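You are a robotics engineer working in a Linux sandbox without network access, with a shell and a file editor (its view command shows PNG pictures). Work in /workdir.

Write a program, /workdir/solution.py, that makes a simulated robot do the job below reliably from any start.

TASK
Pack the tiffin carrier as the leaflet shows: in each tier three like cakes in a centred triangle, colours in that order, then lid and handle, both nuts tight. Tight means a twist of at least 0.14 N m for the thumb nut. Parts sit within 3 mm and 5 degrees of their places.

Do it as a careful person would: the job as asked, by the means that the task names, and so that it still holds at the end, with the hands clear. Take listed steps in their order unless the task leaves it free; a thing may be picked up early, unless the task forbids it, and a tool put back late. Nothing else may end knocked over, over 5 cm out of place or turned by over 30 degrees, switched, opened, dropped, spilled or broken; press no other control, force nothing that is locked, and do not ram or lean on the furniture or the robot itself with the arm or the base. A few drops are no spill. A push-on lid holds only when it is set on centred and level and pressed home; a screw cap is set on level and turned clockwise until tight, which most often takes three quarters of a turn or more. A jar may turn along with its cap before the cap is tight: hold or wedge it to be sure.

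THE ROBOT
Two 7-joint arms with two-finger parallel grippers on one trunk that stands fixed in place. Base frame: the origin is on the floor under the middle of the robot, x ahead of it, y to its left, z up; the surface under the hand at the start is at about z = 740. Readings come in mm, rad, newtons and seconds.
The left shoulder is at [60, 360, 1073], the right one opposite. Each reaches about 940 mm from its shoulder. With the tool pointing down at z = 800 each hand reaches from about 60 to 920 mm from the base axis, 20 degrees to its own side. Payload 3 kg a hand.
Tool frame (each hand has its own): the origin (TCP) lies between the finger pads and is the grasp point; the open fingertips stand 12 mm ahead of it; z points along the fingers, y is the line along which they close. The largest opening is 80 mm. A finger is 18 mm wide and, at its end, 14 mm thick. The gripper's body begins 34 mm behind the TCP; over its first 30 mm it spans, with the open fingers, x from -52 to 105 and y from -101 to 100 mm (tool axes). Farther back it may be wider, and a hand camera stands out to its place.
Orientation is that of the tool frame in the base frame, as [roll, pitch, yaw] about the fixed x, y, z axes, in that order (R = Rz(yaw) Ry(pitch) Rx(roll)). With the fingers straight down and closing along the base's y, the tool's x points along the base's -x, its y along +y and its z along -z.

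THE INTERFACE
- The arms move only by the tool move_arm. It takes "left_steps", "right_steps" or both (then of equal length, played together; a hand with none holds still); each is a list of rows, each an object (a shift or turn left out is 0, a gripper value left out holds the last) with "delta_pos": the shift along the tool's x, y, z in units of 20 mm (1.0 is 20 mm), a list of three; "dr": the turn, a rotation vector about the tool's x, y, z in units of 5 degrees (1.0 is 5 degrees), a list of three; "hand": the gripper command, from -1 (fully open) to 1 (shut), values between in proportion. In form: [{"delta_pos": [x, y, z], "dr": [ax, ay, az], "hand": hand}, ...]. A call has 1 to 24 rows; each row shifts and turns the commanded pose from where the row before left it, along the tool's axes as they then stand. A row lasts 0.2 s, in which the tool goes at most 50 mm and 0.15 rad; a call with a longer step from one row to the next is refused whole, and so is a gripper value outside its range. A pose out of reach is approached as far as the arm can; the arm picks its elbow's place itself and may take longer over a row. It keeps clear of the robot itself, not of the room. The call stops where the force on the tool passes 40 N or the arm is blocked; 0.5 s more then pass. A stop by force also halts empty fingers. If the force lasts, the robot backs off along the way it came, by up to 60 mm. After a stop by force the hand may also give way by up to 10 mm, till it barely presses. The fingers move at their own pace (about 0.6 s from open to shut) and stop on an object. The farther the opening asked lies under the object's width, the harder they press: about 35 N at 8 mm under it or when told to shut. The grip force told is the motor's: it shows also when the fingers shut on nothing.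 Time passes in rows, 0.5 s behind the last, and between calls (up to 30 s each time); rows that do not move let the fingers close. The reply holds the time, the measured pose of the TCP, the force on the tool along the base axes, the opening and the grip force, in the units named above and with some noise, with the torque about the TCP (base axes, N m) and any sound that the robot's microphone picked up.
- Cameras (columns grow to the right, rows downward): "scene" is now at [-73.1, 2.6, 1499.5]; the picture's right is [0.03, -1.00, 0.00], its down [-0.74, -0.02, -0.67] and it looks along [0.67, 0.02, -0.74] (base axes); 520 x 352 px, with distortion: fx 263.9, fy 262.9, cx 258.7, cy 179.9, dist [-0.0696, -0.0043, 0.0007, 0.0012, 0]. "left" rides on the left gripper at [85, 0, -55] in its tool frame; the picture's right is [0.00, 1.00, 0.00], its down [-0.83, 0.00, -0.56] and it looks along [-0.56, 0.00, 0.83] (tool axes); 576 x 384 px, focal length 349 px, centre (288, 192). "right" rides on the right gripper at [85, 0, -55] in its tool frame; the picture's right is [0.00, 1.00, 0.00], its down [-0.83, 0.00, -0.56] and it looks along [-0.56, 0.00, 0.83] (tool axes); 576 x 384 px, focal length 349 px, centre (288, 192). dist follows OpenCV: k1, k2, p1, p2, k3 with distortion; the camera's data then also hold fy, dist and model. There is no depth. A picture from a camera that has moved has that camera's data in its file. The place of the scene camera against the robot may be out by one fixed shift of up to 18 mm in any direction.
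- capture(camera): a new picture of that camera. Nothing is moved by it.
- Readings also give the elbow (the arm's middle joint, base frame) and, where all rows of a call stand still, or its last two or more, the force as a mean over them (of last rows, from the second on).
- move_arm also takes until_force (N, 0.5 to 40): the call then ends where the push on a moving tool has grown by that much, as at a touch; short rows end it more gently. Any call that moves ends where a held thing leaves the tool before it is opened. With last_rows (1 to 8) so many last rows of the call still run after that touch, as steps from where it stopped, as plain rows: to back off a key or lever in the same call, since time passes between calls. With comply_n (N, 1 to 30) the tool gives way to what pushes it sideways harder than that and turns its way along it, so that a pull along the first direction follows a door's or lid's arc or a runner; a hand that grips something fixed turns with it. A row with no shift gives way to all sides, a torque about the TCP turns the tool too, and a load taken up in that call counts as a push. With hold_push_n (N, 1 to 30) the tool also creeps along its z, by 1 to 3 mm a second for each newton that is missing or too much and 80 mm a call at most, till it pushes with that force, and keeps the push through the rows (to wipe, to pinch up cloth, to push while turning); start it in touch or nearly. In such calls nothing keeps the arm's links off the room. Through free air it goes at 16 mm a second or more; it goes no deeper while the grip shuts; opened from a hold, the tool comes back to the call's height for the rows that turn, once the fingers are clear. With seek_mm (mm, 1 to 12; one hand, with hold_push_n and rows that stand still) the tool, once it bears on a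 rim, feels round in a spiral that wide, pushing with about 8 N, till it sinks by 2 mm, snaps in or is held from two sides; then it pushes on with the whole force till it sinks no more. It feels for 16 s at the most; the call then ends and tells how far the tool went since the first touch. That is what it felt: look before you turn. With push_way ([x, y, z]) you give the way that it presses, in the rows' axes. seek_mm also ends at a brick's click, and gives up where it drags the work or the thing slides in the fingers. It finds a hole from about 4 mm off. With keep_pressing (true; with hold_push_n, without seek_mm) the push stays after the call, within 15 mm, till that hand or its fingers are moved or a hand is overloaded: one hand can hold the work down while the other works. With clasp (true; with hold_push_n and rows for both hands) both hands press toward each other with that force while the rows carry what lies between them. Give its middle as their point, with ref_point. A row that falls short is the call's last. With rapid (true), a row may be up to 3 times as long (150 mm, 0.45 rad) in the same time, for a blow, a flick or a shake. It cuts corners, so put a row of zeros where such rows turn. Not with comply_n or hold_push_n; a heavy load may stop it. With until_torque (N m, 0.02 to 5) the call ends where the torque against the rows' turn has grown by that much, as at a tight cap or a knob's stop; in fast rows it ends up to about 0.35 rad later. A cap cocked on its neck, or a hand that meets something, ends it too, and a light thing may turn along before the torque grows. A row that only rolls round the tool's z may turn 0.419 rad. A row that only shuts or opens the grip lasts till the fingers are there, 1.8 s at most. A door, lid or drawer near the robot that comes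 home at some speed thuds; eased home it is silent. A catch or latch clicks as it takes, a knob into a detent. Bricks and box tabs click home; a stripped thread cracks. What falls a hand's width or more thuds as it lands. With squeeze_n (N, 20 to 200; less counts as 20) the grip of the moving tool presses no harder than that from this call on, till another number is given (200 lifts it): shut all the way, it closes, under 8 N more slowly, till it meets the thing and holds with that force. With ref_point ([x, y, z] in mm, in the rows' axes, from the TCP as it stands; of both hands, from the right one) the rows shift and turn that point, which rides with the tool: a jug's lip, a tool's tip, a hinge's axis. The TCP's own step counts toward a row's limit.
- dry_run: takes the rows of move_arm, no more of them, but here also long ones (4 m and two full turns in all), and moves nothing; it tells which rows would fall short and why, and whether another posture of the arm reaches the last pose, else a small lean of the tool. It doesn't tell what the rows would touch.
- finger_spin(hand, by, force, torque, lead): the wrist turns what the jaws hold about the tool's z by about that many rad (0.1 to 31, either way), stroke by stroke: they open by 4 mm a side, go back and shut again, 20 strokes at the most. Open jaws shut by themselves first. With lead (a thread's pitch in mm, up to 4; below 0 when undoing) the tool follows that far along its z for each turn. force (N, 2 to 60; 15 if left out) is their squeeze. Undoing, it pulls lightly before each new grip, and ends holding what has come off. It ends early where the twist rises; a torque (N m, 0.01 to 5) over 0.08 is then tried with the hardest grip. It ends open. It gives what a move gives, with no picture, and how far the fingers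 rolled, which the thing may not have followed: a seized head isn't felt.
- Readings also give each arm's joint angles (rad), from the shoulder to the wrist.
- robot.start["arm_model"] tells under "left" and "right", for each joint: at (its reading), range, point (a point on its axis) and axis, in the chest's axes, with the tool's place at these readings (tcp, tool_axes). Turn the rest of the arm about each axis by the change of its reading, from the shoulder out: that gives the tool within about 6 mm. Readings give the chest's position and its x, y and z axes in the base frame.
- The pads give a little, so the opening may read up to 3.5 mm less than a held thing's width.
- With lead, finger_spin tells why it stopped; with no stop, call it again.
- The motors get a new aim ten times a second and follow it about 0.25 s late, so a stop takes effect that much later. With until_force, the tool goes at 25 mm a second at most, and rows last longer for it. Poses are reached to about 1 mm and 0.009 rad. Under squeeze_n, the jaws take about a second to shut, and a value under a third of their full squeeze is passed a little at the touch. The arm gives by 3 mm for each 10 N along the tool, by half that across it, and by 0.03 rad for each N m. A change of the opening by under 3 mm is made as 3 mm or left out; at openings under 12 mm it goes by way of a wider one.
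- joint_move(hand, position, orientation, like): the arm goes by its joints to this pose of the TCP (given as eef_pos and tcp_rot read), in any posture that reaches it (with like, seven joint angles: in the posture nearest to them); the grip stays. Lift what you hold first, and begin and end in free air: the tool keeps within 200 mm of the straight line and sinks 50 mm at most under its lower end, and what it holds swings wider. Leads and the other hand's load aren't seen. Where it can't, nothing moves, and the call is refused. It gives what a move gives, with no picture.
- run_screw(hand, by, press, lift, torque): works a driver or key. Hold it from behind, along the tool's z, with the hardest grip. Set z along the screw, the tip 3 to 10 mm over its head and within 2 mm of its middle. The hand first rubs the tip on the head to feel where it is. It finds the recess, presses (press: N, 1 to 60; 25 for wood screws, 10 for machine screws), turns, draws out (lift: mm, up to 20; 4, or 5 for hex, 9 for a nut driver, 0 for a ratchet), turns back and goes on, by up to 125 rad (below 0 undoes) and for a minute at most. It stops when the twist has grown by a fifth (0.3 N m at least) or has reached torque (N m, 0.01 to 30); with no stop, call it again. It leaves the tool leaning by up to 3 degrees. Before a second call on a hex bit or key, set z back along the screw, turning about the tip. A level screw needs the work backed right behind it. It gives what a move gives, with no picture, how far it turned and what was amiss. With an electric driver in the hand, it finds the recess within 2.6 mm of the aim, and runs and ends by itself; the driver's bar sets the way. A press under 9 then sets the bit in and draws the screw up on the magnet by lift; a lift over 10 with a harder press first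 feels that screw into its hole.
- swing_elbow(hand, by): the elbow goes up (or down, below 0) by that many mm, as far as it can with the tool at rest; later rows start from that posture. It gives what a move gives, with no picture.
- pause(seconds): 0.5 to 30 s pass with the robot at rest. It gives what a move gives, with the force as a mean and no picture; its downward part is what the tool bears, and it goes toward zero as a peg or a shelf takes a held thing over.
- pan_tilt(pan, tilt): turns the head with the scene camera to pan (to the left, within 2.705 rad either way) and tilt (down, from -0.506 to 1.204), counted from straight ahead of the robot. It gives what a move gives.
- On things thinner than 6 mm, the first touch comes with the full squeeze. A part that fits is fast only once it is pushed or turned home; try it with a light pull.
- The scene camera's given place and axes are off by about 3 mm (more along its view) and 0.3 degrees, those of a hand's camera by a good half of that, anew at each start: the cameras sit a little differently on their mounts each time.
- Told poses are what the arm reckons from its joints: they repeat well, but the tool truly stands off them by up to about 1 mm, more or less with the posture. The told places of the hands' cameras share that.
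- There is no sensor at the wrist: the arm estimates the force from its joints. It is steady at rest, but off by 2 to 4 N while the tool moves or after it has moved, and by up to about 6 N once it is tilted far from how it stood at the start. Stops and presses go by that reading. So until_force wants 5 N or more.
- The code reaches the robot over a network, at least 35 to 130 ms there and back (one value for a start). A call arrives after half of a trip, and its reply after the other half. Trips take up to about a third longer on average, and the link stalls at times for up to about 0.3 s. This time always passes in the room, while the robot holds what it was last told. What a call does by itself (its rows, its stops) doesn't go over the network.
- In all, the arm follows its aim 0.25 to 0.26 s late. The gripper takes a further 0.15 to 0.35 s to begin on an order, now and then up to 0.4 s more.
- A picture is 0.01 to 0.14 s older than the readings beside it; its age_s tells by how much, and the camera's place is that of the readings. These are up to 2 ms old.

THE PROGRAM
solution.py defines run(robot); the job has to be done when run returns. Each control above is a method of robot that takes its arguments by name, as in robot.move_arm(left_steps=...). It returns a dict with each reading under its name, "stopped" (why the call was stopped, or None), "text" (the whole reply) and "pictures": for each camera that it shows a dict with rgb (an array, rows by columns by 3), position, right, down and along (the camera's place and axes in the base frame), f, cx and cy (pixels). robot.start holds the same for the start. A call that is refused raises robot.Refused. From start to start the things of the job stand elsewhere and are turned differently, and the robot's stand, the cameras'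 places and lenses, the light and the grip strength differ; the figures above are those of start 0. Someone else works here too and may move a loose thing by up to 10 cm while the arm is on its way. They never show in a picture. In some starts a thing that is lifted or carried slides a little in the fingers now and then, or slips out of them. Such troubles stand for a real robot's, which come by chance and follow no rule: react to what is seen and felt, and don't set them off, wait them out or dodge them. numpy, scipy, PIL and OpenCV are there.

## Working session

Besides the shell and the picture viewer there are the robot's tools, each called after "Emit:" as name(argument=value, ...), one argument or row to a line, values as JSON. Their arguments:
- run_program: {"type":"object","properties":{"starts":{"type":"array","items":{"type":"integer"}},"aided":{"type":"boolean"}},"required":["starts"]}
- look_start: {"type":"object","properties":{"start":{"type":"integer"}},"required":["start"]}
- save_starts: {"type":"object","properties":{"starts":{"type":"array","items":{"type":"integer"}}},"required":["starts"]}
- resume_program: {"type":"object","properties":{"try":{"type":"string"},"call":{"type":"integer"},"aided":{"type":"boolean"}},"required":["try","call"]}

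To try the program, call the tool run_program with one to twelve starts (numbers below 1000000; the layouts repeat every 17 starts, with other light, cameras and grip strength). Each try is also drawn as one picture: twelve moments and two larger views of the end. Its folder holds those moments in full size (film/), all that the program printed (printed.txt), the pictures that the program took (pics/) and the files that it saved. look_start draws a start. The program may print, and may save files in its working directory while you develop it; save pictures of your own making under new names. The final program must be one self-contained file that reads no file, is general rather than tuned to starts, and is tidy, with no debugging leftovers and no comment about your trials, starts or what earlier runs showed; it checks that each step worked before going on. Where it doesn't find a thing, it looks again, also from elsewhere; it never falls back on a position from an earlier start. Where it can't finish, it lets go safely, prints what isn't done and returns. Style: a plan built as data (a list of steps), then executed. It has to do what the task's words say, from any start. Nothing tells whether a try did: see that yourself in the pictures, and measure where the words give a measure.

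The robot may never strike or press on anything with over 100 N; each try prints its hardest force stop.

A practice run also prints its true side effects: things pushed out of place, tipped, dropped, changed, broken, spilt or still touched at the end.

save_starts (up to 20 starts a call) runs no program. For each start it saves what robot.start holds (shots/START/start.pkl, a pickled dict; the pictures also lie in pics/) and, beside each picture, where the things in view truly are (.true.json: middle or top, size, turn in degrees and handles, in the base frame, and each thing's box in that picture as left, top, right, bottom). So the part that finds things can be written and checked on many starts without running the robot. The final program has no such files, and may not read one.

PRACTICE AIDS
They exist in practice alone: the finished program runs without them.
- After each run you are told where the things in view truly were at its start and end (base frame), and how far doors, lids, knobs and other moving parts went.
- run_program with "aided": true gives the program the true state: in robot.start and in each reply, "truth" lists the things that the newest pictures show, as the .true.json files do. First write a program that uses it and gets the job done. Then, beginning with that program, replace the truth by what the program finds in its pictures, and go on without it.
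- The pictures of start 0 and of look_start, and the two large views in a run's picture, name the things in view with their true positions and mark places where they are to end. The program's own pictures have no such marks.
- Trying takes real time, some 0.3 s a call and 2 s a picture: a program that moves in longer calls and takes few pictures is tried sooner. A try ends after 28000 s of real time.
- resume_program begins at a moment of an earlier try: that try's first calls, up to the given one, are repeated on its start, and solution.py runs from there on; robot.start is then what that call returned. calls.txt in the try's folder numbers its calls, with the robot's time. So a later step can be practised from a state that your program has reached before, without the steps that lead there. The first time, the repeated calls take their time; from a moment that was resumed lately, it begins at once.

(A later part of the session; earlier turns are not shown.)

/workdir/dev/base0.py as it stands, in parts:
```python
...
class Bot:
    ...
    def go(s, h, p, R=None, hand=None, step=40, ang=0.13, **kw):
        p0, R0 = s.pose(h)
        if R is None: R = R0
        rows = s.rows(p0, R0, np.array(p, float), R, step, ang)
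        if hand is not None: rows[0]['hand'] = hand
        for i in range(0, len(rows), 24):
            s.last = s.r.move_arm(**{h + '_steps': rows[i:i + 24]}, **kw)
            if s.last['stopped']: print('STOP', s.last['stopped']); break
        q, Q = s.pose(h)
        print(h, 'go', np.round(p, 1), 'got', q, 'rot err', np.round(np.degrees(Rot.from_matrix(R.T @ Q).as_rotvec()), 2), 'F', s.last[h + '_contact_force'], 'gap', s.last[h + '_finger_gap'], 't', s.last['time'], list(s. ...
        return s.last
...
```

```bash
cd /workdir; cat runs/*_start16/printed.txt | cut -c1-420
```

```text
right go [ 450 -400 1100] got [ 449.9 -400.  1099.2] rot err [-0.26 -0.23 -0.09] F [-0.8, 1.6, -0.8] gap 80.1 t 1.4 []
left go [ 550  150 1000] got [550.3 149.6 999.8] rot err [-0.21  0.11  0.09] F [0.2, 0.0, 1.7] gap 80.1 t 2.7 []
time: 2.7
left_eef_pos: [550.3, 149.6, 999.8]
left_tcp_rot: [3.138, -0.002, 3.14]
left_contact_force: [0.2, 0.0, 1.7]
left_moment: [0.06, -0.13, 0.0]
left_finger_gap: 80.1
left_grip_force: 0.0
left_joint angles: [0.164, 0.045, 0.244, 2.208, -0.017, 0.894, 0.417]
left_elbow: [150.1, 325.0, 1385.2]
right_eef_pos: [449.3, -400.1, 1099.9]
right_tcp_rot: [3.14, 0.004, -3.14]
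right_contact_force: [-1.7, 1.0, -0.4]
right_moment: [-0.12, -0.2, -0.13]
right_finger_gap: 80.1
right_grip_force: 0.0
right_joint angles: [-0.017, -0.506, -0.077, 2.499, -0.038, 1.145, -0.072]
right_elbow: [-22.0, -365.0, 1388.9]
left joints allow a turn about the tool's z of: [4.014, -1.571]
chest position: [-0.0, 0.1, 1073.0]
chest axes: [[1.0, 0.0, 0.0001], [0.0, 1.0, -0.0001], [-0.0001, 0.0001, 1.0]]
head pan, tilt: [0.086, 0.876]
still [550.2 150.  999.7] [-0.09 -0.    0.09] [0.4, 0.1, 1.3] 3.7 [0.162, 0.042, 0.244, 2.213, -0.016, 0.888, 0.415]
still [550.2 150.  999.7] [-0.09 -0.    0.09] [0.5, 0.0, 1.2] 4.7 [0.162, 0.042, 0.244, 2.213, -0.016, 0.888, 0.415]
ax0 1 [550.2 150.  999.7] [-0.09 -0.    0.09] [0.3, 0.0, 1.4] 5.4 [0.162, 0.042, 0.244, 2.213, -0.016, 0.888, 0.415]
ax0 1 [549.  149.9 999.8] [-0.09 -0.    0.09] [0.9, -0.2, 1.3] 6.2 [0.164, 0.04, 0.244, 2.217, -0.016, 0.887, 0.415]
ax0 1 [549.1 149.9 999.9] [-0.09 -0.    0.09] [1.1, 0.0, 1.5] 7.0 [0.164, 0.04, 0.244, 2.217, -0.016, 0.887, 0.415]
ax0 1 [548.  149.8 999.8] [-0.09 -0.    0.09] [3.3, 1.0, 2.7] 7.7 [0.164, 0.037, 0.244, 2.22, -0.014, 0.887, 0.415]
ax0 -1 [549.2 150.  999.8] [-0.09 -0.    0.09] [2.4, 2.0, 3.1] 8.5 [0.164, 0.04, 0.244, 2.217, -0.016, 0.887, 0.415]
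ax0 -1 [549.1 150.  999.7] [-0.09 -0.    0.09] [2.5, 1.9, 3.1] 9.2 [0.164, 0.04, 0.244, 2.217, -0.016, 0.887, 0.415]
ax0 -1 [549.1 150.  999.7] [-0.09 -0.    0.09] [2.2, 1.9, 3.1] 10.0 [0.164, 0.04, 0.244, 2.217, -0.016, 0.887, 0.415]
ax0 -1 [550.  150.2 999.8] [-0.09 -0.    0.09] [1.2, 1.0, 1.0] 10.8 [0.162, 0.042, 0.244, 2.213, -0.016, 0.888, 0.415]
ax1 1 [549.9 150.1 999.8] [-0.09 -0.    0.09] [1.3, 0.9, 1.1] 11.6 [0.162, 0.042, 0.244, 2.213, -0.016, 0.888, 0.415]
ax1 1 [549.8 151.1 999.7] [-0.09 -0.    0.09] [0.2, -0.1, 2.1] 12.3 [0.162, 0.04, 0.243, 2.215, -0.016, 0.887, 0.414]
ax1 1 [549.8 151.  999.8] [-0.09 -0.    0.09] [0.0, 0.0, 1.9] 13.1 [0.162, 0.04, 0.243, 2.215, -0.016, 0.887, 0.414]
ax1 1 [549.8 151.  999.8] [-0.09 -0.    0.09] [0.0, -0.2, 2.0] 13.8 [0.162, 0.04, 0.243, 2.215, -0.016, 0.887, 0.414]
ax1 -1 [549.8 151.  999.8] [-0.09 -0.    0.09] [0.1, -0.1, 1.8] 14.6 [0.162, 0.04, 0.243, 2.215, -0.016, 0.887, 0.414]
ax1 -1 [549.8 151.  999.8] [-0.09 -0.    0.09] [0.2, 0.1, 2.1] 15.4 [0.162, 0.04, 0.243, 2.215, -0.016, 0.887, 0.414]
ax1 -1 [ 550.   149.9 1000. ] [-0.09 -0.    0.09] [-0.3, -1.3, 2.8] 16.1 [0.164, 0.042, 0.244, 2.213, -0.016, 0.888, 0.415]
ax1 -1 [550.  150.  999.9] [-0.09 -0.    0.09] [-0.1, -1.3, 2.9] 16.9 [0.162, 0.042, 0.244, 2.213, -0.016, 0.888, 0.415]
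ax2 1 [550.  150.  999.9] [-0.09 -0.    0.09] [-0.2, -1.3, 2.6] 17.7 [0.162, 0.042, 0.244, 2.213, -0.016, 0.888, 0.415]
ax2 1 [550.  150.  999.9] [-0.09 -0.    0.09] [-0.1, -1.5, 2.7] 18.4 [0.162, 0.042, 0.244, 2.213, -0.016, 0.888, 0.415]
ax2 1 [549.7 150.1 998.8] [-0.09 -0.    0.09] [-0.3, -0.6, 1.8] 19.2 [0.162, 0.044, 0.244, 2.215, -0.016, 0.885, 0.415]
ax2 1 [549.7 150.1 998.8] [-0.09 -0.    0.09] [-0.3, -0.5, 2.0] 20.0 [0.162, 0.044, 0.244, 2.215, -0.016, 0.885, 0.415]
ax2 -1 [549.7 150.1 998.8] [-0.09 -0.    0.09] [-0.4, -0.6, 2.0] 20.7 [0.162, 0.044, 0.244, 2.215, -0.016, 0.885, 0.415]
ax2 -1 [549.7 150.1 998.8] [-0.09 -0.    0.09] [-0.2, -0.4, 1.8] 21.5 [0.162, 0.044, 0.244, 2.215, -0.016, 0.885, 0.415]
ax2 -1 [550.  150.  999.8] [-0.09 -0.    0.09] [0.2, -0.2, 1.5] 22.3 [0.162, 0.042, 0.244, 2.213, -0.016, 0.888, 0.415]
ax2 -1 [550.  150.  999.8] [-0.09 -0.    0.09] [0.4, -0.4, 1.6] 23.0 [0.162, 0.042, 0.244, 2.213, -0.016, 0.888, 0.415]
rz 1 [550.  150.  999.8] [-0.09 -0.    0.09] [0.5, -0.2, 1.5] 23.8 [0.162, 0.042, 0.244, 2.213, -0.016, 0.888, 0.415]
rz 1 [550.  150.  999.8] [-0.09 -0.    0.61] [1.1, 1.4, 0.5] 24.6 [0.162, 0.042, 0.244, 2.213, -0.016, 0.888, 0.405]
rz 1 [550.  150.  999.8] [-0.09 -0.    0.61] [1.0, 1.4, 0.6] 25.3 [0.162, 0.042, 0.244, 2.213, -0.016, 0.888, 0.407]
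rz 1 [550.  150.  999.8] [-0.09 -0.    0.61] [1.0, 1.3, 0.6] 26.1 [0.162, 0.042, 0.244, 2.213, -0.016, 0.888, 0.407]
rz -1 [550.  150.  999.8] [-0.09 -0.    0.61] [1.2, 1.2, 0.5] 26.9 [0.162, 0.042, 0.244, 2.213, -0.016, 0.888, 0.407]
rz -1 [550.  150.  999.8] [-0.09 -0.    0.61] [1.1, 1.4, 0.6] 27.6 [0.162, 0.042, 0.244, 2.213, -0.016, 0.888, 0.407]
rz -1 [550.  150.  999.8] [-0.09 -0.    0.03] [0.7, 1.7, 2.2] 28.4 [0.164, 0.042, 0.244, 2.213, -0.016, 0.888, 0.415]
rz -1 [550.  150.  999.8] [-0.09 -0.    0.09] [0.9, 1.8, 2.0] 29.1 [0.162, 0.042, 0.244, 2.213, -0.016, 0.888, 0.415]
left go [560 160 990] got [559.8 159.9 990.1] rot err [-0.09 -0.    0.09] F [0.3, -0.9, 2.7] gap 80.1 t 29.9 []
left go [560 160 990] got [559.9 160.  990.1] rot err [-0.09 -0.    0.09] F [0.8, -0.9, 2.5] gap 80.1 t 30.7 []
left go [560 160 990] got [560.9 159.7 990.2] rot err [ 0.26 -0.12 -0.32] F [1.1, -1.0, 3.0] gap 80.1 t 31.4 []
left go [560 160 990] got [559.2 159.9 990.4] rot err [-0.21 -0.    0.21] F [1.8, 0.7, 3.4] gap 80.1 t 32.2 []
left go [560 160 990] got [560.2 160.5 989.2] rot err [-0.09 -0.    0.09] F [-0.3, 0.0, 1.1] gap 80.1 t 33.0 []
left go [560 160 990] got [559.8 160.2 990.6] rot err [ 0.32 -0.12 -0.32] F [0.9, -0.3, 2.8] gap 80.1 t 33.7 []
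left go [560 160 900] got [560.1 159.7 899.5] rot err [-0.26  0.12 -0.21] F [0.4, 0.0, 2.4] gap 80.1 t 36.3 []
left go [560 160 900] got [559.8 159.8 900.4] rot err [0.32 0.   0.26] F [-1.0, -1.6, 2.2] gap 80.1 t 37.1 []
left go [560 160 900] got [559.8 160.  899.5] rot err [-0.09  0.   -0.09] F [1.1, -0.9, 1.2] gap 80.1 t 37.8 []
left go [560 160 900] got [559.8 160.  899.7] rot err [-0.09  0.   -0.09] F [-0.5, -0.9, 1.0] gap 80.1 t 38.6 []
left go [560 160 900] got [559.8 160.  899.7] rot err [-0.09  0.   -0.09] F [-0.5, -1.3, 1.0] gap 80.1 t 39.4 []
left go [560 160 900] got [560.8 160.  900.8] rot err [-0.09 -0.    0.38] F [0.1, -0.9, 0.4] gap 80.1 t 40.3 []
left go [ 560  160 1100] got [ 559.4  161.7 1100.3] rot err [ 0.03  0.23 -0.09] F [0.9, 0.0, 1.6] gap 80.1 t 41.9 []
{'stopped': None, 'text': 'left hand would fall short: row 1 (row 1: the arm is stretched; short by 158.0 mm and 0.0 rad; no clear posture reaches the last pose from here)', 'left hand would fall short': 'row 1 (row 1: the arm is stretched; short by 158.0 mm and 0.0 rad; no clear posture reaches the last pose from here)', 'truth': [{'name': 'tiffin frame', 'centre': [602.0, 39.0, 830.0], 'size': [180.0, 130.0, 180.0]
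{'stopped': None, 'text': 'every row is in reach', 'every row is in reach': '', 'truth': [{'name': 'tiffin frame', 'centre': [602.0, 39.0, 830.0], 'size': [180.0, 130.0, 180.0], 'yaw': -86.0, 'tilt': 0, 'foot_top_z': [740.0, 920.0]}, {'name': 'tiffin tier', 'centre': [655.0, 278.0, 763.0], 'size': [178.0, 129.0, 47.0], 'yaw': -113.0, 'tilt': 0, 'foot_top_z': [740.0, 787.0]}, {'name': 'ang ku cake', 'centre': [737.0, 
left go [ 560  100 1050] got [ 560.3   99.3 1049.1] rot err [ 0.21 -0.11 -0.09] F [-1.4, 0.3, 0.5] gap 80.1 t 43.0 []
right go [ 560.  -136.9 1138.7] got [ 561.  -136.  1138.2] rot err [-0.31  0.08  0.01] F [-0.1, 1.6, 0.1] gap 80.1 t 46.4 []
right go [ 479.  -122.6 1138.7] got [ 478.5 -123.1 1137.9] rot err [ 0.34 -0.15  0.29] F [-0.8, 2.5, -0.3] gap 80.1 t 47.7 []
left go [ 560  100 1050] got [ 560.1   99.7 1050.6] rot err [-0.03  0.23  0.3 ] F [0.4, 0.7, 2.6] gap 80.1 t 49.7 []
left go [ 560  100 1050] got [ 560.4  100.1 1050.1] rot err [-0.21 -0.11  0.22] F [2.0, 0.1, 2.2] gap 80.1 t 51.8 []
right go [ 560.  -136.9 1138.7] got [ 559.7 -137.5 1139.3] rot err [ 0.01  0.08 -0.06] F [-0.3, 2.8, 0.0] gap 80.1 t 53.1 []
right go [ 560.  -132.2 1039. ] got [ 560.8 -132.4 1038.9] rot err [ 0.11 -0.21 -0.07] F [0.4, 2.1, 0.4] gap 80.1 t 54.7 []
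left go [ 560  100 1050] got [ 559.9   99.9 1050.2] rot err [-0.21 -0.11 -0.01] F [1.5, -0.2, 1.9] gap 0.0 t 56.0 []
left go [ 560  100 1050] got [ 559.8   99.8 1050.2] rot err [ 0.32  0.4  -0.01] F [1.5, -0.5, 2.2] gap 0.0 t 56.8 []
right go [ 450 -400 1100] got [ 449.6 -400.1 1100.3] rot err [0.43 0.12 0.38] F [-0.9, 3.0, -0.2] gap 80.1 t 60.6 []
left go [ 560  100 1100] got [ 560.5   99.7 1099.4] rot err [ 0.21 -0.17 -0.43] F [-0.4, -1.7, 2.7] gap 80.1 t 63.8 []
left go [ 623.1    0.  1047.9] got [6.2240e+02 8.0000e-01 1.0479e+03] rot err [ 0.02  0.21 -0.02] F [1.2, 0.4, 2.4] gap 80.1 t 65.4 []
left go [ 720.8    0.  1010.4] got [ 7.2010e+02 -7.0000e-01  1.0108e+03] rot err [0.08 0.11 0.4 ] F [0.6, -1.2, 3.0] gap 80.1 t 66.7 []
```

```bash
cd /workdir; cat > dev/show.py <<'EOF'
import pickle,cv2,numpy as np,sys
def load(run): return pickle.load(open(f'/workdir/runs/{run}/shots.pkl','rb'))
def pic(s): return s[2]['pictures'][s[1]]
def sheet(ims,out,cols=2,scale=1.25,rot=True):
    t=[]
    for i,im in ims:
        im=im[...,::-1]
        if rot and im.shape[1]==576: im=im[::-1,::-1]
        im=cv2.resize(np.ascontiguousarray(im),(int(576*scale),int(384*scale)),interpolation=cv2.INTER_CUBIC)
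        cv2.putText(im,str(i),(5,25),0,0.8,(0,255,255),2); t.append(im)
    while len(t)%cols: t.append(t[0]*0)
    cv2.imwrite(out,np.vstack([np.hstack(t[i:i+cols]) for i in range(0,len(t),cols)]))
if __name__=='__main__':
    sh=load(sys.argv[1]); idx=eval(sys.argv[2])
    sheet([(f'{i} {sh[i][0]}',pic(sh[i])['rgb']) for i in idx],'/workdir/tmp/s.png',int(sys.argv[3]) if len(sys.argv)>3 else 2,float(sys.argv[4]) if len(sys.argv)>4 else 1.25)
EOF
python3 dev/show.py 004_start16 "[1,3,4,5,6,7]"
```

```text
(no output)
```

View /workdir/tmp/s.png

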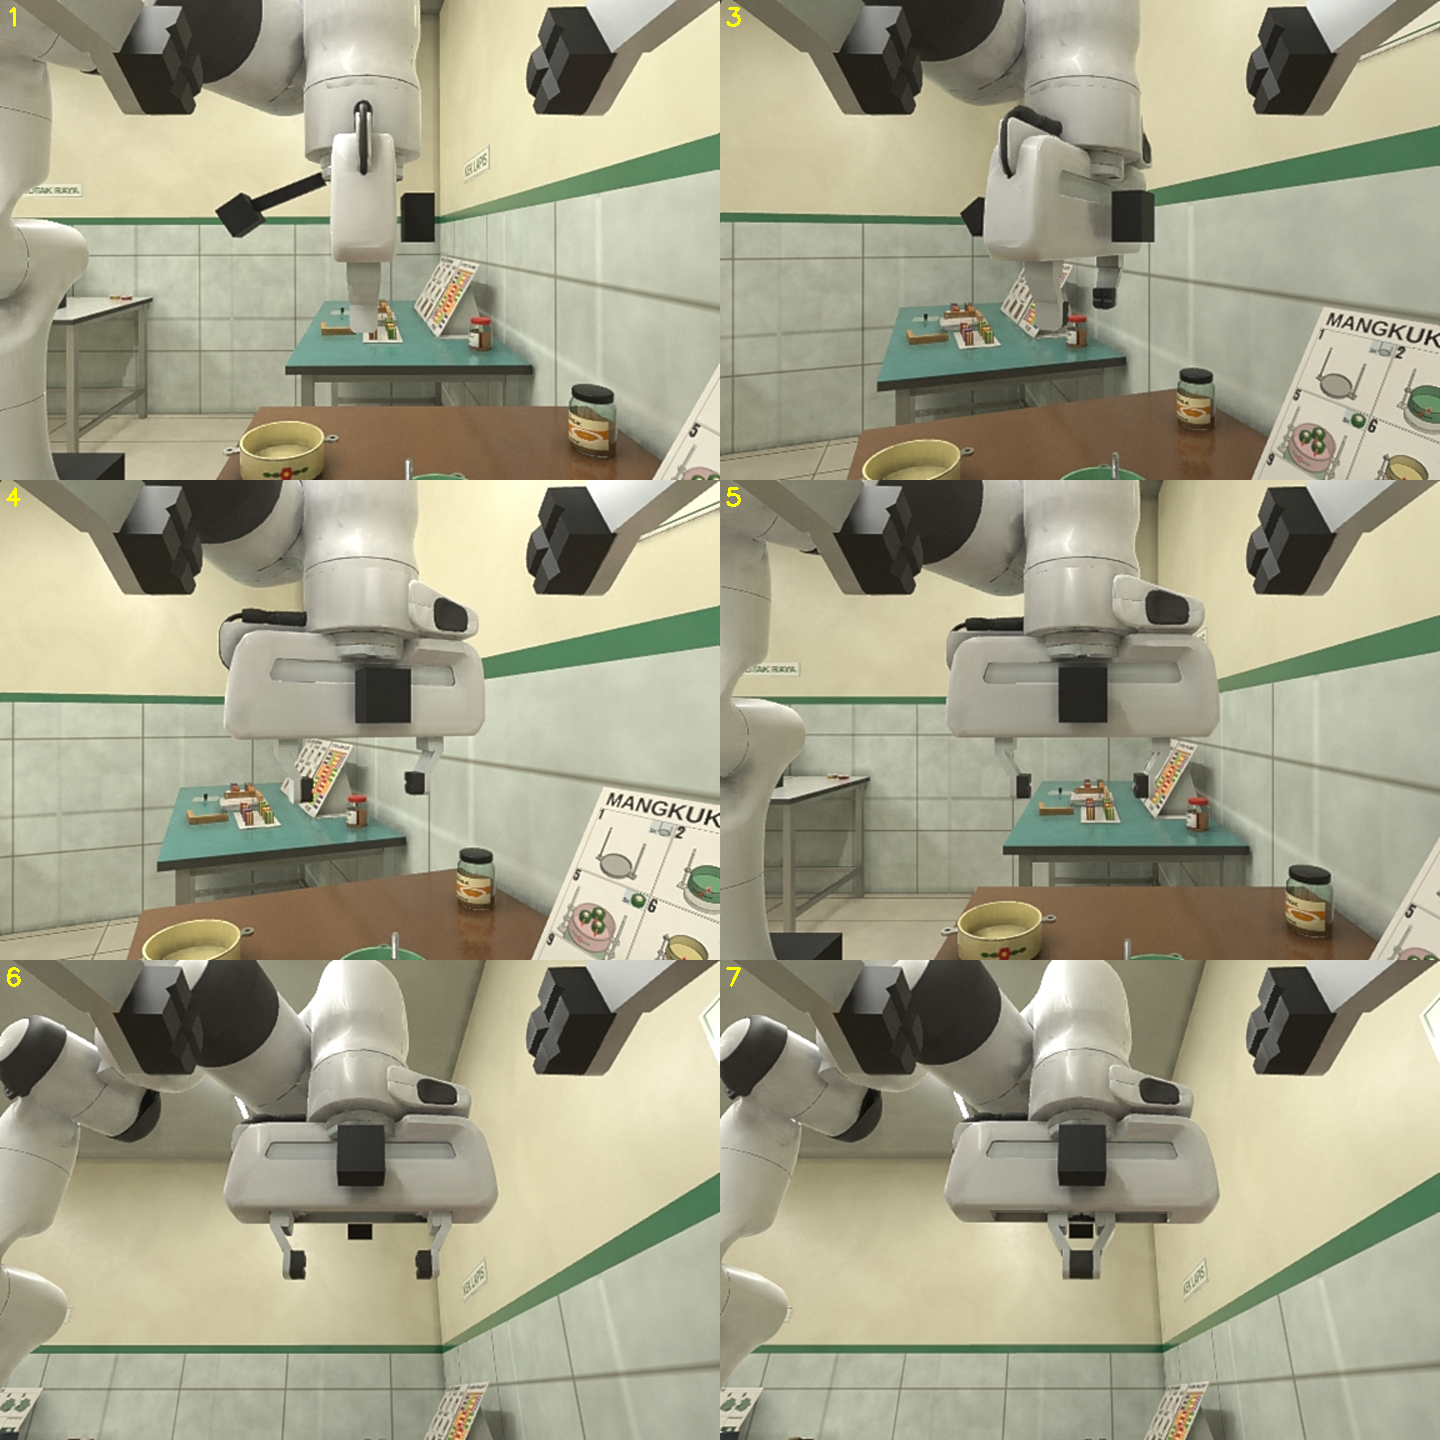

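```bash
cd /workdir; python3 - <<'EOF'
import sys; sys.path.insert(0,'dev')
from show import *
sh=load('004_start16')
sheet([(i,pic(sh[i])['rgb']) for i in (9,10)],'tmp/s.png',2,1.25)
for i in (9,10): 
    p=pic(sh[i]); print(p['position'],p['right'],p['down'],p['along'])
EOF
```

```text
[ 5.2080e+02 -5.0000e-01  1.0533e+03] [ 2.2e-03  1.0e+00 -8.0e-04] [ 4.380e-01 -2.000e-04  8.989e-01] [ 0.8989 -0.0023 -0.438 ]
[ 6.1920e+02 -1.0000e+00  1.0072e+03] [0.0067 1.     0.0032] [ 0.3564 -0.0053  0.9343] [ 0.9343 -0.0052 -0.3565]
```

View /workdir/tmp/s.png

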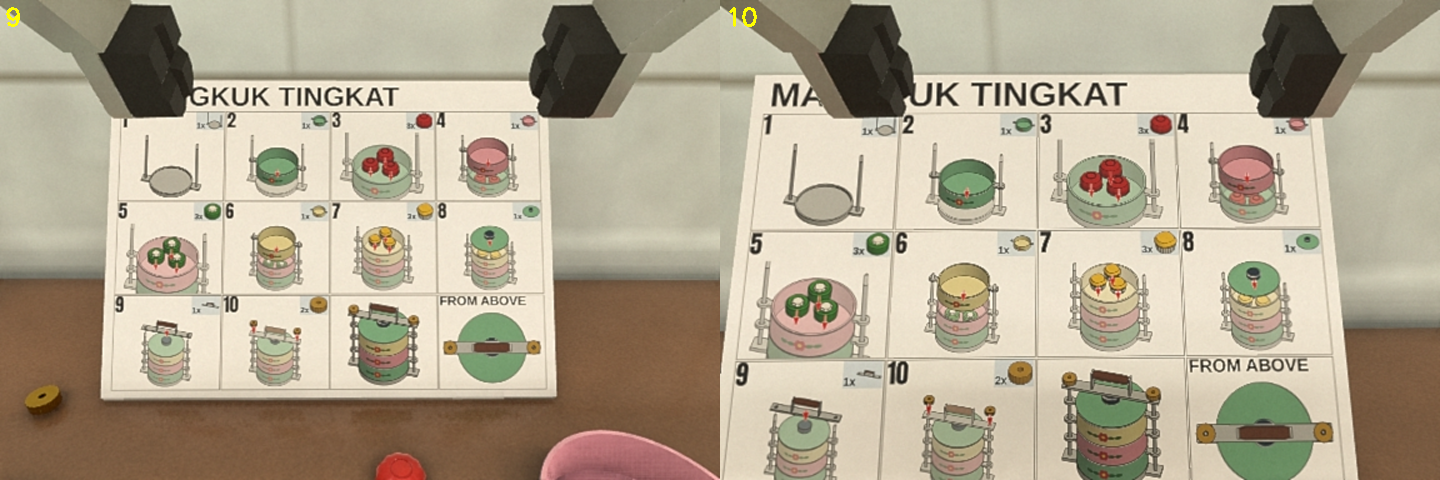

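```bash
cd /workdir; cat >> dev/show.py <<'EOF'
def ray(p,uv):
    uv=np.asarray(uv,float)
    d=(uv[...,0:1]-p['cx'])/p['f']*p['right']+(uv[...,1:2]-p['cy'])/p['f']*p['down']+p['along']
    return d/np.linalg.norm(d,axis=-1,keepdims=True)
def proj(p,X):
    d=np.asarray(X,float)-p['position']; z=d@p['along']
    return np.stack([d@p['right']/z*p['f']+p['cx'],d@p['down']/z*p['f']+p['cy']],-1)
def tri(ps,uvs):
    A=np.zeros((3,3));b=np.zeros(3)
    for p,uv in zip(ps,uvs):
        d=ray(p,uv);M=np.eye(3)-np.outer(d,d);A+=M;b+=M@p['position']
    return np.linalg.solve(A,b)
def onz(p,uv,z):
    d=ray(p,uv); return p['position']+d*((z-p['position'][2])/d[...,2:3])
EOF
python3 - <<'EOF'
import sys; sys.path.insert(0,'/workdir/dev')
from show import *
sh=load('004_start16')
a,b=pic(sh[9]),pic(sh[10])
s=cv2.SIFT_create()
g=lambda p:cv2.resize(cv2.cvtColor(p['rgb'],cv2.COLOR_RGB2GRAY),None,fx=2,fy=2,interpolation=cv2.INTER_CUBIC)
k1,d1=s.detectAndCompute(g(a),None);k2,d2=s.detectAndCompute(g(b),None)
m=[x for x,y in cv2.BFMatcher().knnMatch(d1,d2,2) if x.distance<.7*y.distance]
A=np.array([k1[x.queryIdx].pt for x in m])/2;B=np.array([k2[x.trainIdx].pt for x in m])/2
H,inl=cv2.findHomography(A,B,cv2.RANSAC,1.0); inl=inl[:,0]>0
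X=np.array([tri([a,b],[u,v]) for u,v in zip(A[inl],B[inl]) if np.linalg.norm(u-v)>15])
c=X.mean(0);n=np.linalg.svd(X-c)[2][2];print(len(X),c,n)
def onp(p,uv):
    d=ray(p,uv);return p['position']+d*((c-p['position'])@n/(d@n))
for name,uv in dict(bl=(101,398),br=(556,397),tr=(545,82),p3=(382,165),p5=(168,262),p7=(380,245),p4=(488,165),p6=(276,255),p11=(382,345)).items():
    print(name,onp(a,(576-uv[0]/1.25,384-uv[1]/1.25)))
EOF
```

```text
370 [894.90786774  27.73013552 877.48763716] [-0.85823054 -0.04494351  0.51129289]
bl [810.83924042 231.15449836 754.25561018]
br [ 824.61120911 -186.05729451  740.69892581]
tr [ 981.84222508 -186.75583701 1004.55760035]
p3 [931.20364596 -22.75303581 933.97434978]
p5 [875.42257353 176.5898227  857.86561901]
p7 [891.42841021 -20.48566517 867.4089447 ]
p4 [ 935.85257861 -126.71604108  932.63929129]
p6 [882.67437293  77.45234066 861.32377337]
p11 [843.57551887 -21.95991813 786.95589809]
```

```bash
cd /workdir; cat > dev/base1.py <<'EOF'
import numpy as np, cv2, pickle, math
from scipy.spatial.transform import Rotation as Rot
np.set_printoptions(suppress=True, precision=2, linewidth=160)

def Rdown(yaw_deg=0.0, pitch_deg=0.0):
    return (Rot.from_euler('z', yaw_deg, degrees=True) * Rot.from_euler('y', -pitch_deg, degrees=True)).as_matrix() @ np.diag([-1., 1, -1])

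class Bot:
    def __init__(s, robot):
        s.r = robot; s.last = robot.start; s.shots = []
        s.cmd = {h: s.pose(h) for h in ('left', 'right')}
    def pose(s, h):
        return np.array(s.last[h + '_eef_pos'], float), Rot.from_euler('xyz', s.last[h + '_tcp_rot']).as_matrix()
    def rows(s, p0, R0, p1, R1, step=40, ang=0.13):
        rv = Rot.from_matrix(R0.T @ R1).as_rotvec()
        n = max(1, int(math.ceil(max(np.linalg.norm(p1 - p0) / step, np.linalg.norm(rv) / ang))))
        out = []; R = R0
        for i in range(n):
            out.append({'delta_pos': (R.T @ (p1 - p0) / n / 20).tolist(), 'dr': (np.degrees(rv) / n / 5).tolist()})
            R = R @ Rot.from_rotvec(rv / n).as_matrix()
        return out
    def say(s, h, tag=''):
        q, Q = s.pose(h); L = s.last
        print(h, tag, 'got', q, 'rpy', np.degrees(L[h + '_tcp_rot']), 'F', L[h + '_contact_force'], 'M', L[h + '_moment'], 'gap', L[h + '_finger_gap'], 'grip', L[h + '_grip_force'], 't', L['time'], 'STOP ' + str(L['stopped']) if L['stopped'] else '', {k: v for k, v in L.items() if not k.startswith(('left_', 'right_', 'chest', 'head', 'left joints', 'right joints')) and k not in ('time', 'text', 'stopped', 'pictures', 'truth')})
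    def go(s, h, p, R=None, hand=None, step=40, ang=0.13, settle=2, quiet=False, **kw):
        p0, R0 = s.cmd[h]
        if R is None: R = R0
        p = np.array(p, float)
        rows = s.rows(p0, R0, p, R, step, ang) + [{} for _ in range(settle)]
        if hand is not None: rows[0]['hand'] = hand
        s.cmd[h] = (p, R)
        for i in range(0, len(rows), 24):
            s.last = s.r.move_arm(**{h + '_steps': rows[i:i + 24]}, **kw)
            if s.last['stopped']:
                s.cmd[h] = s.pose(h); break
        if not quiet or s.last['stopped'] or np.linalg.norm(s.pose(h)[0] - p) > 1.5: s.say(h, 'go %s' % p)
        return s.last
    def by(s, h, d, **kw):
        return s.go(h, s.cmd[h][0] + d, **kw)
    def grip(s, h, gap, **kw):
        s.last = s.r.move_arm(**{h + '_steps': [{'hand': float(np.clip(1 - gap / 40, -1, 1))}, {}, {}]}, **kw)
        s.say(h, 'grip %s' % gap)
    def cap(s, c, tag=''):
        r = s.r.capture(camera=c)
        r['state'] = {k: v for k, v in s.last.items() if k not in ('pictures', 'truth')}
        s.shots.append((tag, c, r))
        return r['pictures'][c]
    def look(s, h, target, dist, yaw=0, pitch=0, tag=''):
        R = Rdown(yaw, pitch)
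        al = R @ np.array([-0.5617, 0, 0.8274])
        p = np.array(target, float) - al * dist - R @ np.array([85., 0, -55])
        s.go(h, p, R, quiet=True)
        return s.cap(h, tag)
    def truth(s, name=None):
        r = s.r.capture(camera='scene')
        for t in r['truth']:
            if name is None or name in t['name']: print('   ', {k: v for k, v in t.items() if k not in ('box',)})
    def save(s):
        pickle.dump(s.shots, open('shots.pkl', 'wb'))
EOF
cat dev/base1.py > solution.py; cat >> solution.py <<'EOF'

def run(robot):
    b = Bot(robot)
    b.go('right', [450, -400, 1100], Rdown(0))
    b.go('left', [550, 150, 1050], Rdown(30.2, 10.3))
    b.go('left', [550.4, 150.6, 1050], Rdown(-30.8, -10.1))
    b.go('left', [600, 100, 1050], Rdown(0, 26))
    for tag, t in dict(p5=[875, 176, 858], p7=[891, -20, 867], p3=[931, -23, 934]).items():
        b.look('left', t, 145, 0, 26, tag)
    b.go('left', [600, 200, 1050], Rdown(0, 0))
    # frame, many views
    F = [602, 39, 790]
    for yaw, pitch, d in [(0, 0, 330), (-60, 0, 330), (-120, 0, 330), (50, 0, 330), (0, -25, 330), (-60, 25, 300), (-90, 45, 300), (0, 30, 280)]:
        b.go('left', [560, 100, 1080], Rdown(yaw, pitch / 2), quiet=True)
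        b.look('left', F, d, yaw, pitch, 'frame')
    b.go('left', [560, 250, 1080], Rdown(0), quiet=True)
    for yaw, pitch, d in [(0, 0, 220), (-60, -10, 230), (50, 0, 220), (0, -30, 230), (20, 25, 230)]:
        b.look('left', [655, 278, 775], d, yaw, pitch, 'tier')
    b.go('left', [500, 300, 1000], Rdown(0), quiet=True)
    for yaw, pitch, d in [(0, 0, 200), (-60, 0, 200), (-120, 0, 200), (50, 0, 200), (0, -30, 220), (0, 30, 220)]:
        b.look('left', [474, 246, 755], d, yaw, pitch, 'lid')
    b.go('left', [430, 150, 1000], Rdown(0), quiet=True)
    for yaw, pitch, d in [(-40, 0, 200), (0, 0, 200), (-40, -30, 230), (-40, 30, 230), (40, 10, 200)]:
        b.look('left', [445, 67, 755], d, yaw, pitch, 'handle')
    b.go('left', [430, 150, 1050], Rdown(0), quiet=True)
    b.go('left', [700, 300, 1050], Rdown(0), quiet=True)
    for yaw, pitch, d in [(0, 0, 150), (-40, 0, 150)]:
        b.look('left', [813, 286, 750], d, yaw, pitch, 'nut')
    b.go('left', [700, 300, 1050], Rdown(0), quiet=True)
    b.go('left', [450, 400, 1100], Rdown(0), quiet=True)
    # cakes
    for name, c, gap in [('ang', [545, -499, 751], 35), ('pandan', [612, -407, 751], 33), ('apam', [376, -63, 753], 34)]:
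        b.go('right', [c[0], c[1], 950], Rdown(0), quiet=True)
        for yaw, pitch, d in [(0, 0, 150), (60, 0, 150), (0, -30, 170), (0, 35, 170)]:
            b.look('right', c, d, yaw, pitch, name)
        b.go('right', [c[0], c[1], 820], Rdown(0), quiet=True)
        b.grip('right', 56)
        b.go('right', [c[0], c[1], 756], step=20)
        b.cap('right', name + ' around')
        b.grip('right', 41)
        b.grip('right', gap)
        b.cap('right', name + ' gripped')
        b.by('right', [0, 0, 12], step=6)
        b.cap('right', name + ' lifted')
        b.by('right', [0, 0, -12], step=6)
        b.grip('right', 50)
        b.by('right', [0, 0, 60], step=20)
        b.grip('right', 80)
    b.go('right', [450, -400, 1100], Rdown(0))
    b.truth('cake')
    b.save()
EOF
```

```text
(no output)
```

Emit:
run_program(
  starts=[16],
  aided=true,
)

```text
start 16: the program ran to its end; ended at 218 s after 148 calls; force stops 1, the hardest at 42 N; side effects: none; picture: runs/005_start16/film.png
truly, at the start (base frame, mm): tiffin frame middle [602.0, 39.0, 830.0], turned -86.0 degrees; tiffin tier middle [655.0, 278.0, 763.0], turned -113.0 degrees; ang ku cake middle [737.0, -30.0, 751.0], turned -54.0 degrees; ang ku cake middle [518.0, -226.0, 757.0], turned 19.0 degrees; ang ku cake middle [545.0, -499.0, 751.0], turned -48.0 degrees; tiffin tier middle [685.0, -176.0, 763.0], turned 104.0 degrees; pandan cup cake middle [537.0, -290.0, 757.0], turned 164.0 degrees; pandan cup cake middle [612.0, -407.0, 751.0], turned 73.0 degrees; pandan cup cake middle [474.0, -79.0, 757.0], turned 119.0 degrees; tiffin tier middle [435.0, 445.0, 763.0], turned 15.0 degrees; apam cake middle [398.0, -397.0, 757.0], turned 41.0 degrees; apam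 cake middle [376.0, -63.0, 753.0], turned -58.0 degrees; apam cake middle [656.0, -332.0, 753.0], turned 41.0 degrees; tiffin lid middle [474.0, 246.0, 755.0], turned -88.0 degrees; tiffin handle middle [445.0, 67.0, 762.0], turned 50.0 degrees; thumb nut middle [813.0, 286.0, 747.0], turned -99.0 degrees
truly, at the end (base frame, mm): tiffin frame middle [602.0, 39.0, 830.0], turned -86.0 degrees; tiffin tier middle [657.0, 280.0, 763.0], turned -114.0 degrees; ang ku cake middle [737.0, -30.0, 751.0], turned -54.0 degrees; ang ku cake middle [518.0, -226.0, 757.0], turned 19.0 degrees; ang ku cake middle [545.0, -498.0, 751.0], turned -47.0 degrees; tiffin tier middle [685.0, -176.0, 763.0], turned 104.0 degrees; pandan cup cake middle [537.0, -290.0, 757.0], turned 164.0 degrees; pandan cup cake middle [612.0, -407.0, 751.0], turned 73.0 degrees; pandan cup cake middle [474.0, -79.0, 757.0], turned 119.0 degrees; tiffin tier middle [435.0, 445.0, 763.0], turned 15.0 degrees; apam cake middle [398.0, -397.0, 757.0], turned 41.0 degrees; apam cake middle [376.0, -63.0, 753.0], turned -58.0 degrees; apam cake middle [656.0, -332.0, 753.0], turned 41.0 degrees; tiffin lid middle [474.0, 246.0, 755.0], turned -88.0 degrees; tiffin handle middle [445.0, 67.0, 762.0], turned 50.0 degrees; thumb nut middle [813.0, 286.0, 747.0], turned -99.0 degrees
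1 t 207.0  {'stops so far': '1, the hardest at 42 N'}
right go [376. -63. 768.] got [375.  -62.1 767.7] rpy [-179.79    0.    179.91] F [-1.9, 1.2, -0.5] M [-0.06, -0.15, -0.2] gap 34.3 grip 1.2 t 208.4  {'stops so far': '1, the hardest at 42 N'}
right go [376. -63. 756.] got [375.3 -61.9 756. ] rpy [-179.79    0.11  179.91] F [-0.9, 1.5, 0.6] M [-0.02, 0.0, -0.14] gap 34.3 grip 1.6 t 209.8  {'stops so far': '1, the hardest at 42 N'}
right grip 50 got [375.1 -61.8 755.9] rpy [ 179.79    0.   -179.97] F [-0.9, 1.8, 0.5] M [-0.14, -0.13, -0.05] gap 50.4 grip 0.0 t 211.2  {'stops so far': '1, the hardest at 42 N'}
right go [376. -63. 816.] got [374.9 -61.9 816. ] rpy [ 179.79    0.   -179.97] F [-0.6, 2.0, -0.5] M [-0.15, -0.13, -0.01] gap 50.4 grip 0.0 t 212.8  {'stops so far': '1, the hardest at 42 N'}
right grip 80 got [375.  -61.9 815.9] rpy [ 179.79    0.   -179.97] F [-0.6, 2.0, -0.8] M [-0.17, -0.13, -0.01] gap 80.1 grip 0.0 t 214.5  {'stops so far': '1, the hardest at 42 N'}
right go [ 450. -400. 1100.] got [ 449.6 -399.6 1099.9] rpy [-179.91    0.23 -179.91] F [-0.8, 1.5, -0.6] M [-0.26, -0.02, -0.01] gap 80.1 grip 0.1 t 217.9  {'stops so far': '1, the hardest at 42 N'}
    {'name': 'ang ku cake', 'centre': [737.0, -30.0, 751.0], 'size': [37.0, 37.0, 22.0], 'yaw': -54.0, 'tilt': 0, 'foot_top_z': [740.0, 762.0]}
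    {'name': 'ang ku cake', 'centre': [518.0, -226.0, 757.0], 'size': [37.0, 37.0, 22.0], 'yaw': 19.0, 'tilt': 0, 'foot_top_z': [746.0, 768.0]}
    {'name': 'ang ku cake', 'centre': [545.0, -498.0, 751.0], 'size': [37.0, 37.0, 22.0], 'yaw': -47.0, 'tilt': 0, 'foot_top_z': [740.0, 762.0]}
    {'name': 'pandan cup cake', 'centre': [537.0, -290.0, 757.0], 'size': [37.0, 37.0, 23.0], 'yaw': 164.0, 'tilt': 0, 'foot_top_z': [746.0, 769.0]}
    {'name': 'pandan cup cake', 'centre': [612.0, -407.0, 751.0], 'size': [37.0, 37.0, 23.0], 'yaw': 73.0, 'tilt': 0, 'foot_top_z': [740.0, 763.0]}
    {'name': 'pandan cup cake', 'centre': [474.0, -79.0, 757.0], 'size': [37.0, 37.0, 23.0], 'yaw': 119.0, 'tilt': 0, 'foot_top_z': [746.0, 769.0]}
    {'name': 'apam cake', 'centre': [398.0, -397.0, 757.0], 'size': [37.0, 37.0, 26.0], 'yaw': 41.0, 'tilt': 16, 'foot_top_z': [737.0, 776.0]}
    {'name': 'apam cake', 'centre': [376.0, -63.0, 753.0], 'size': [37.0, 37.0, 26.0], 'yaw': -58.0, 'tilt': 0, 'foot_top_z': [740.0, 766.0]}
    {'name': 'apam cake', 'centre': [656.0, -332.0, 753.0], 'size': [37.0, 37.0, 26.0], 'yaw': 41.0, 'tilt': 0, 'foot_top_z': [740.0, 766.0]}
```

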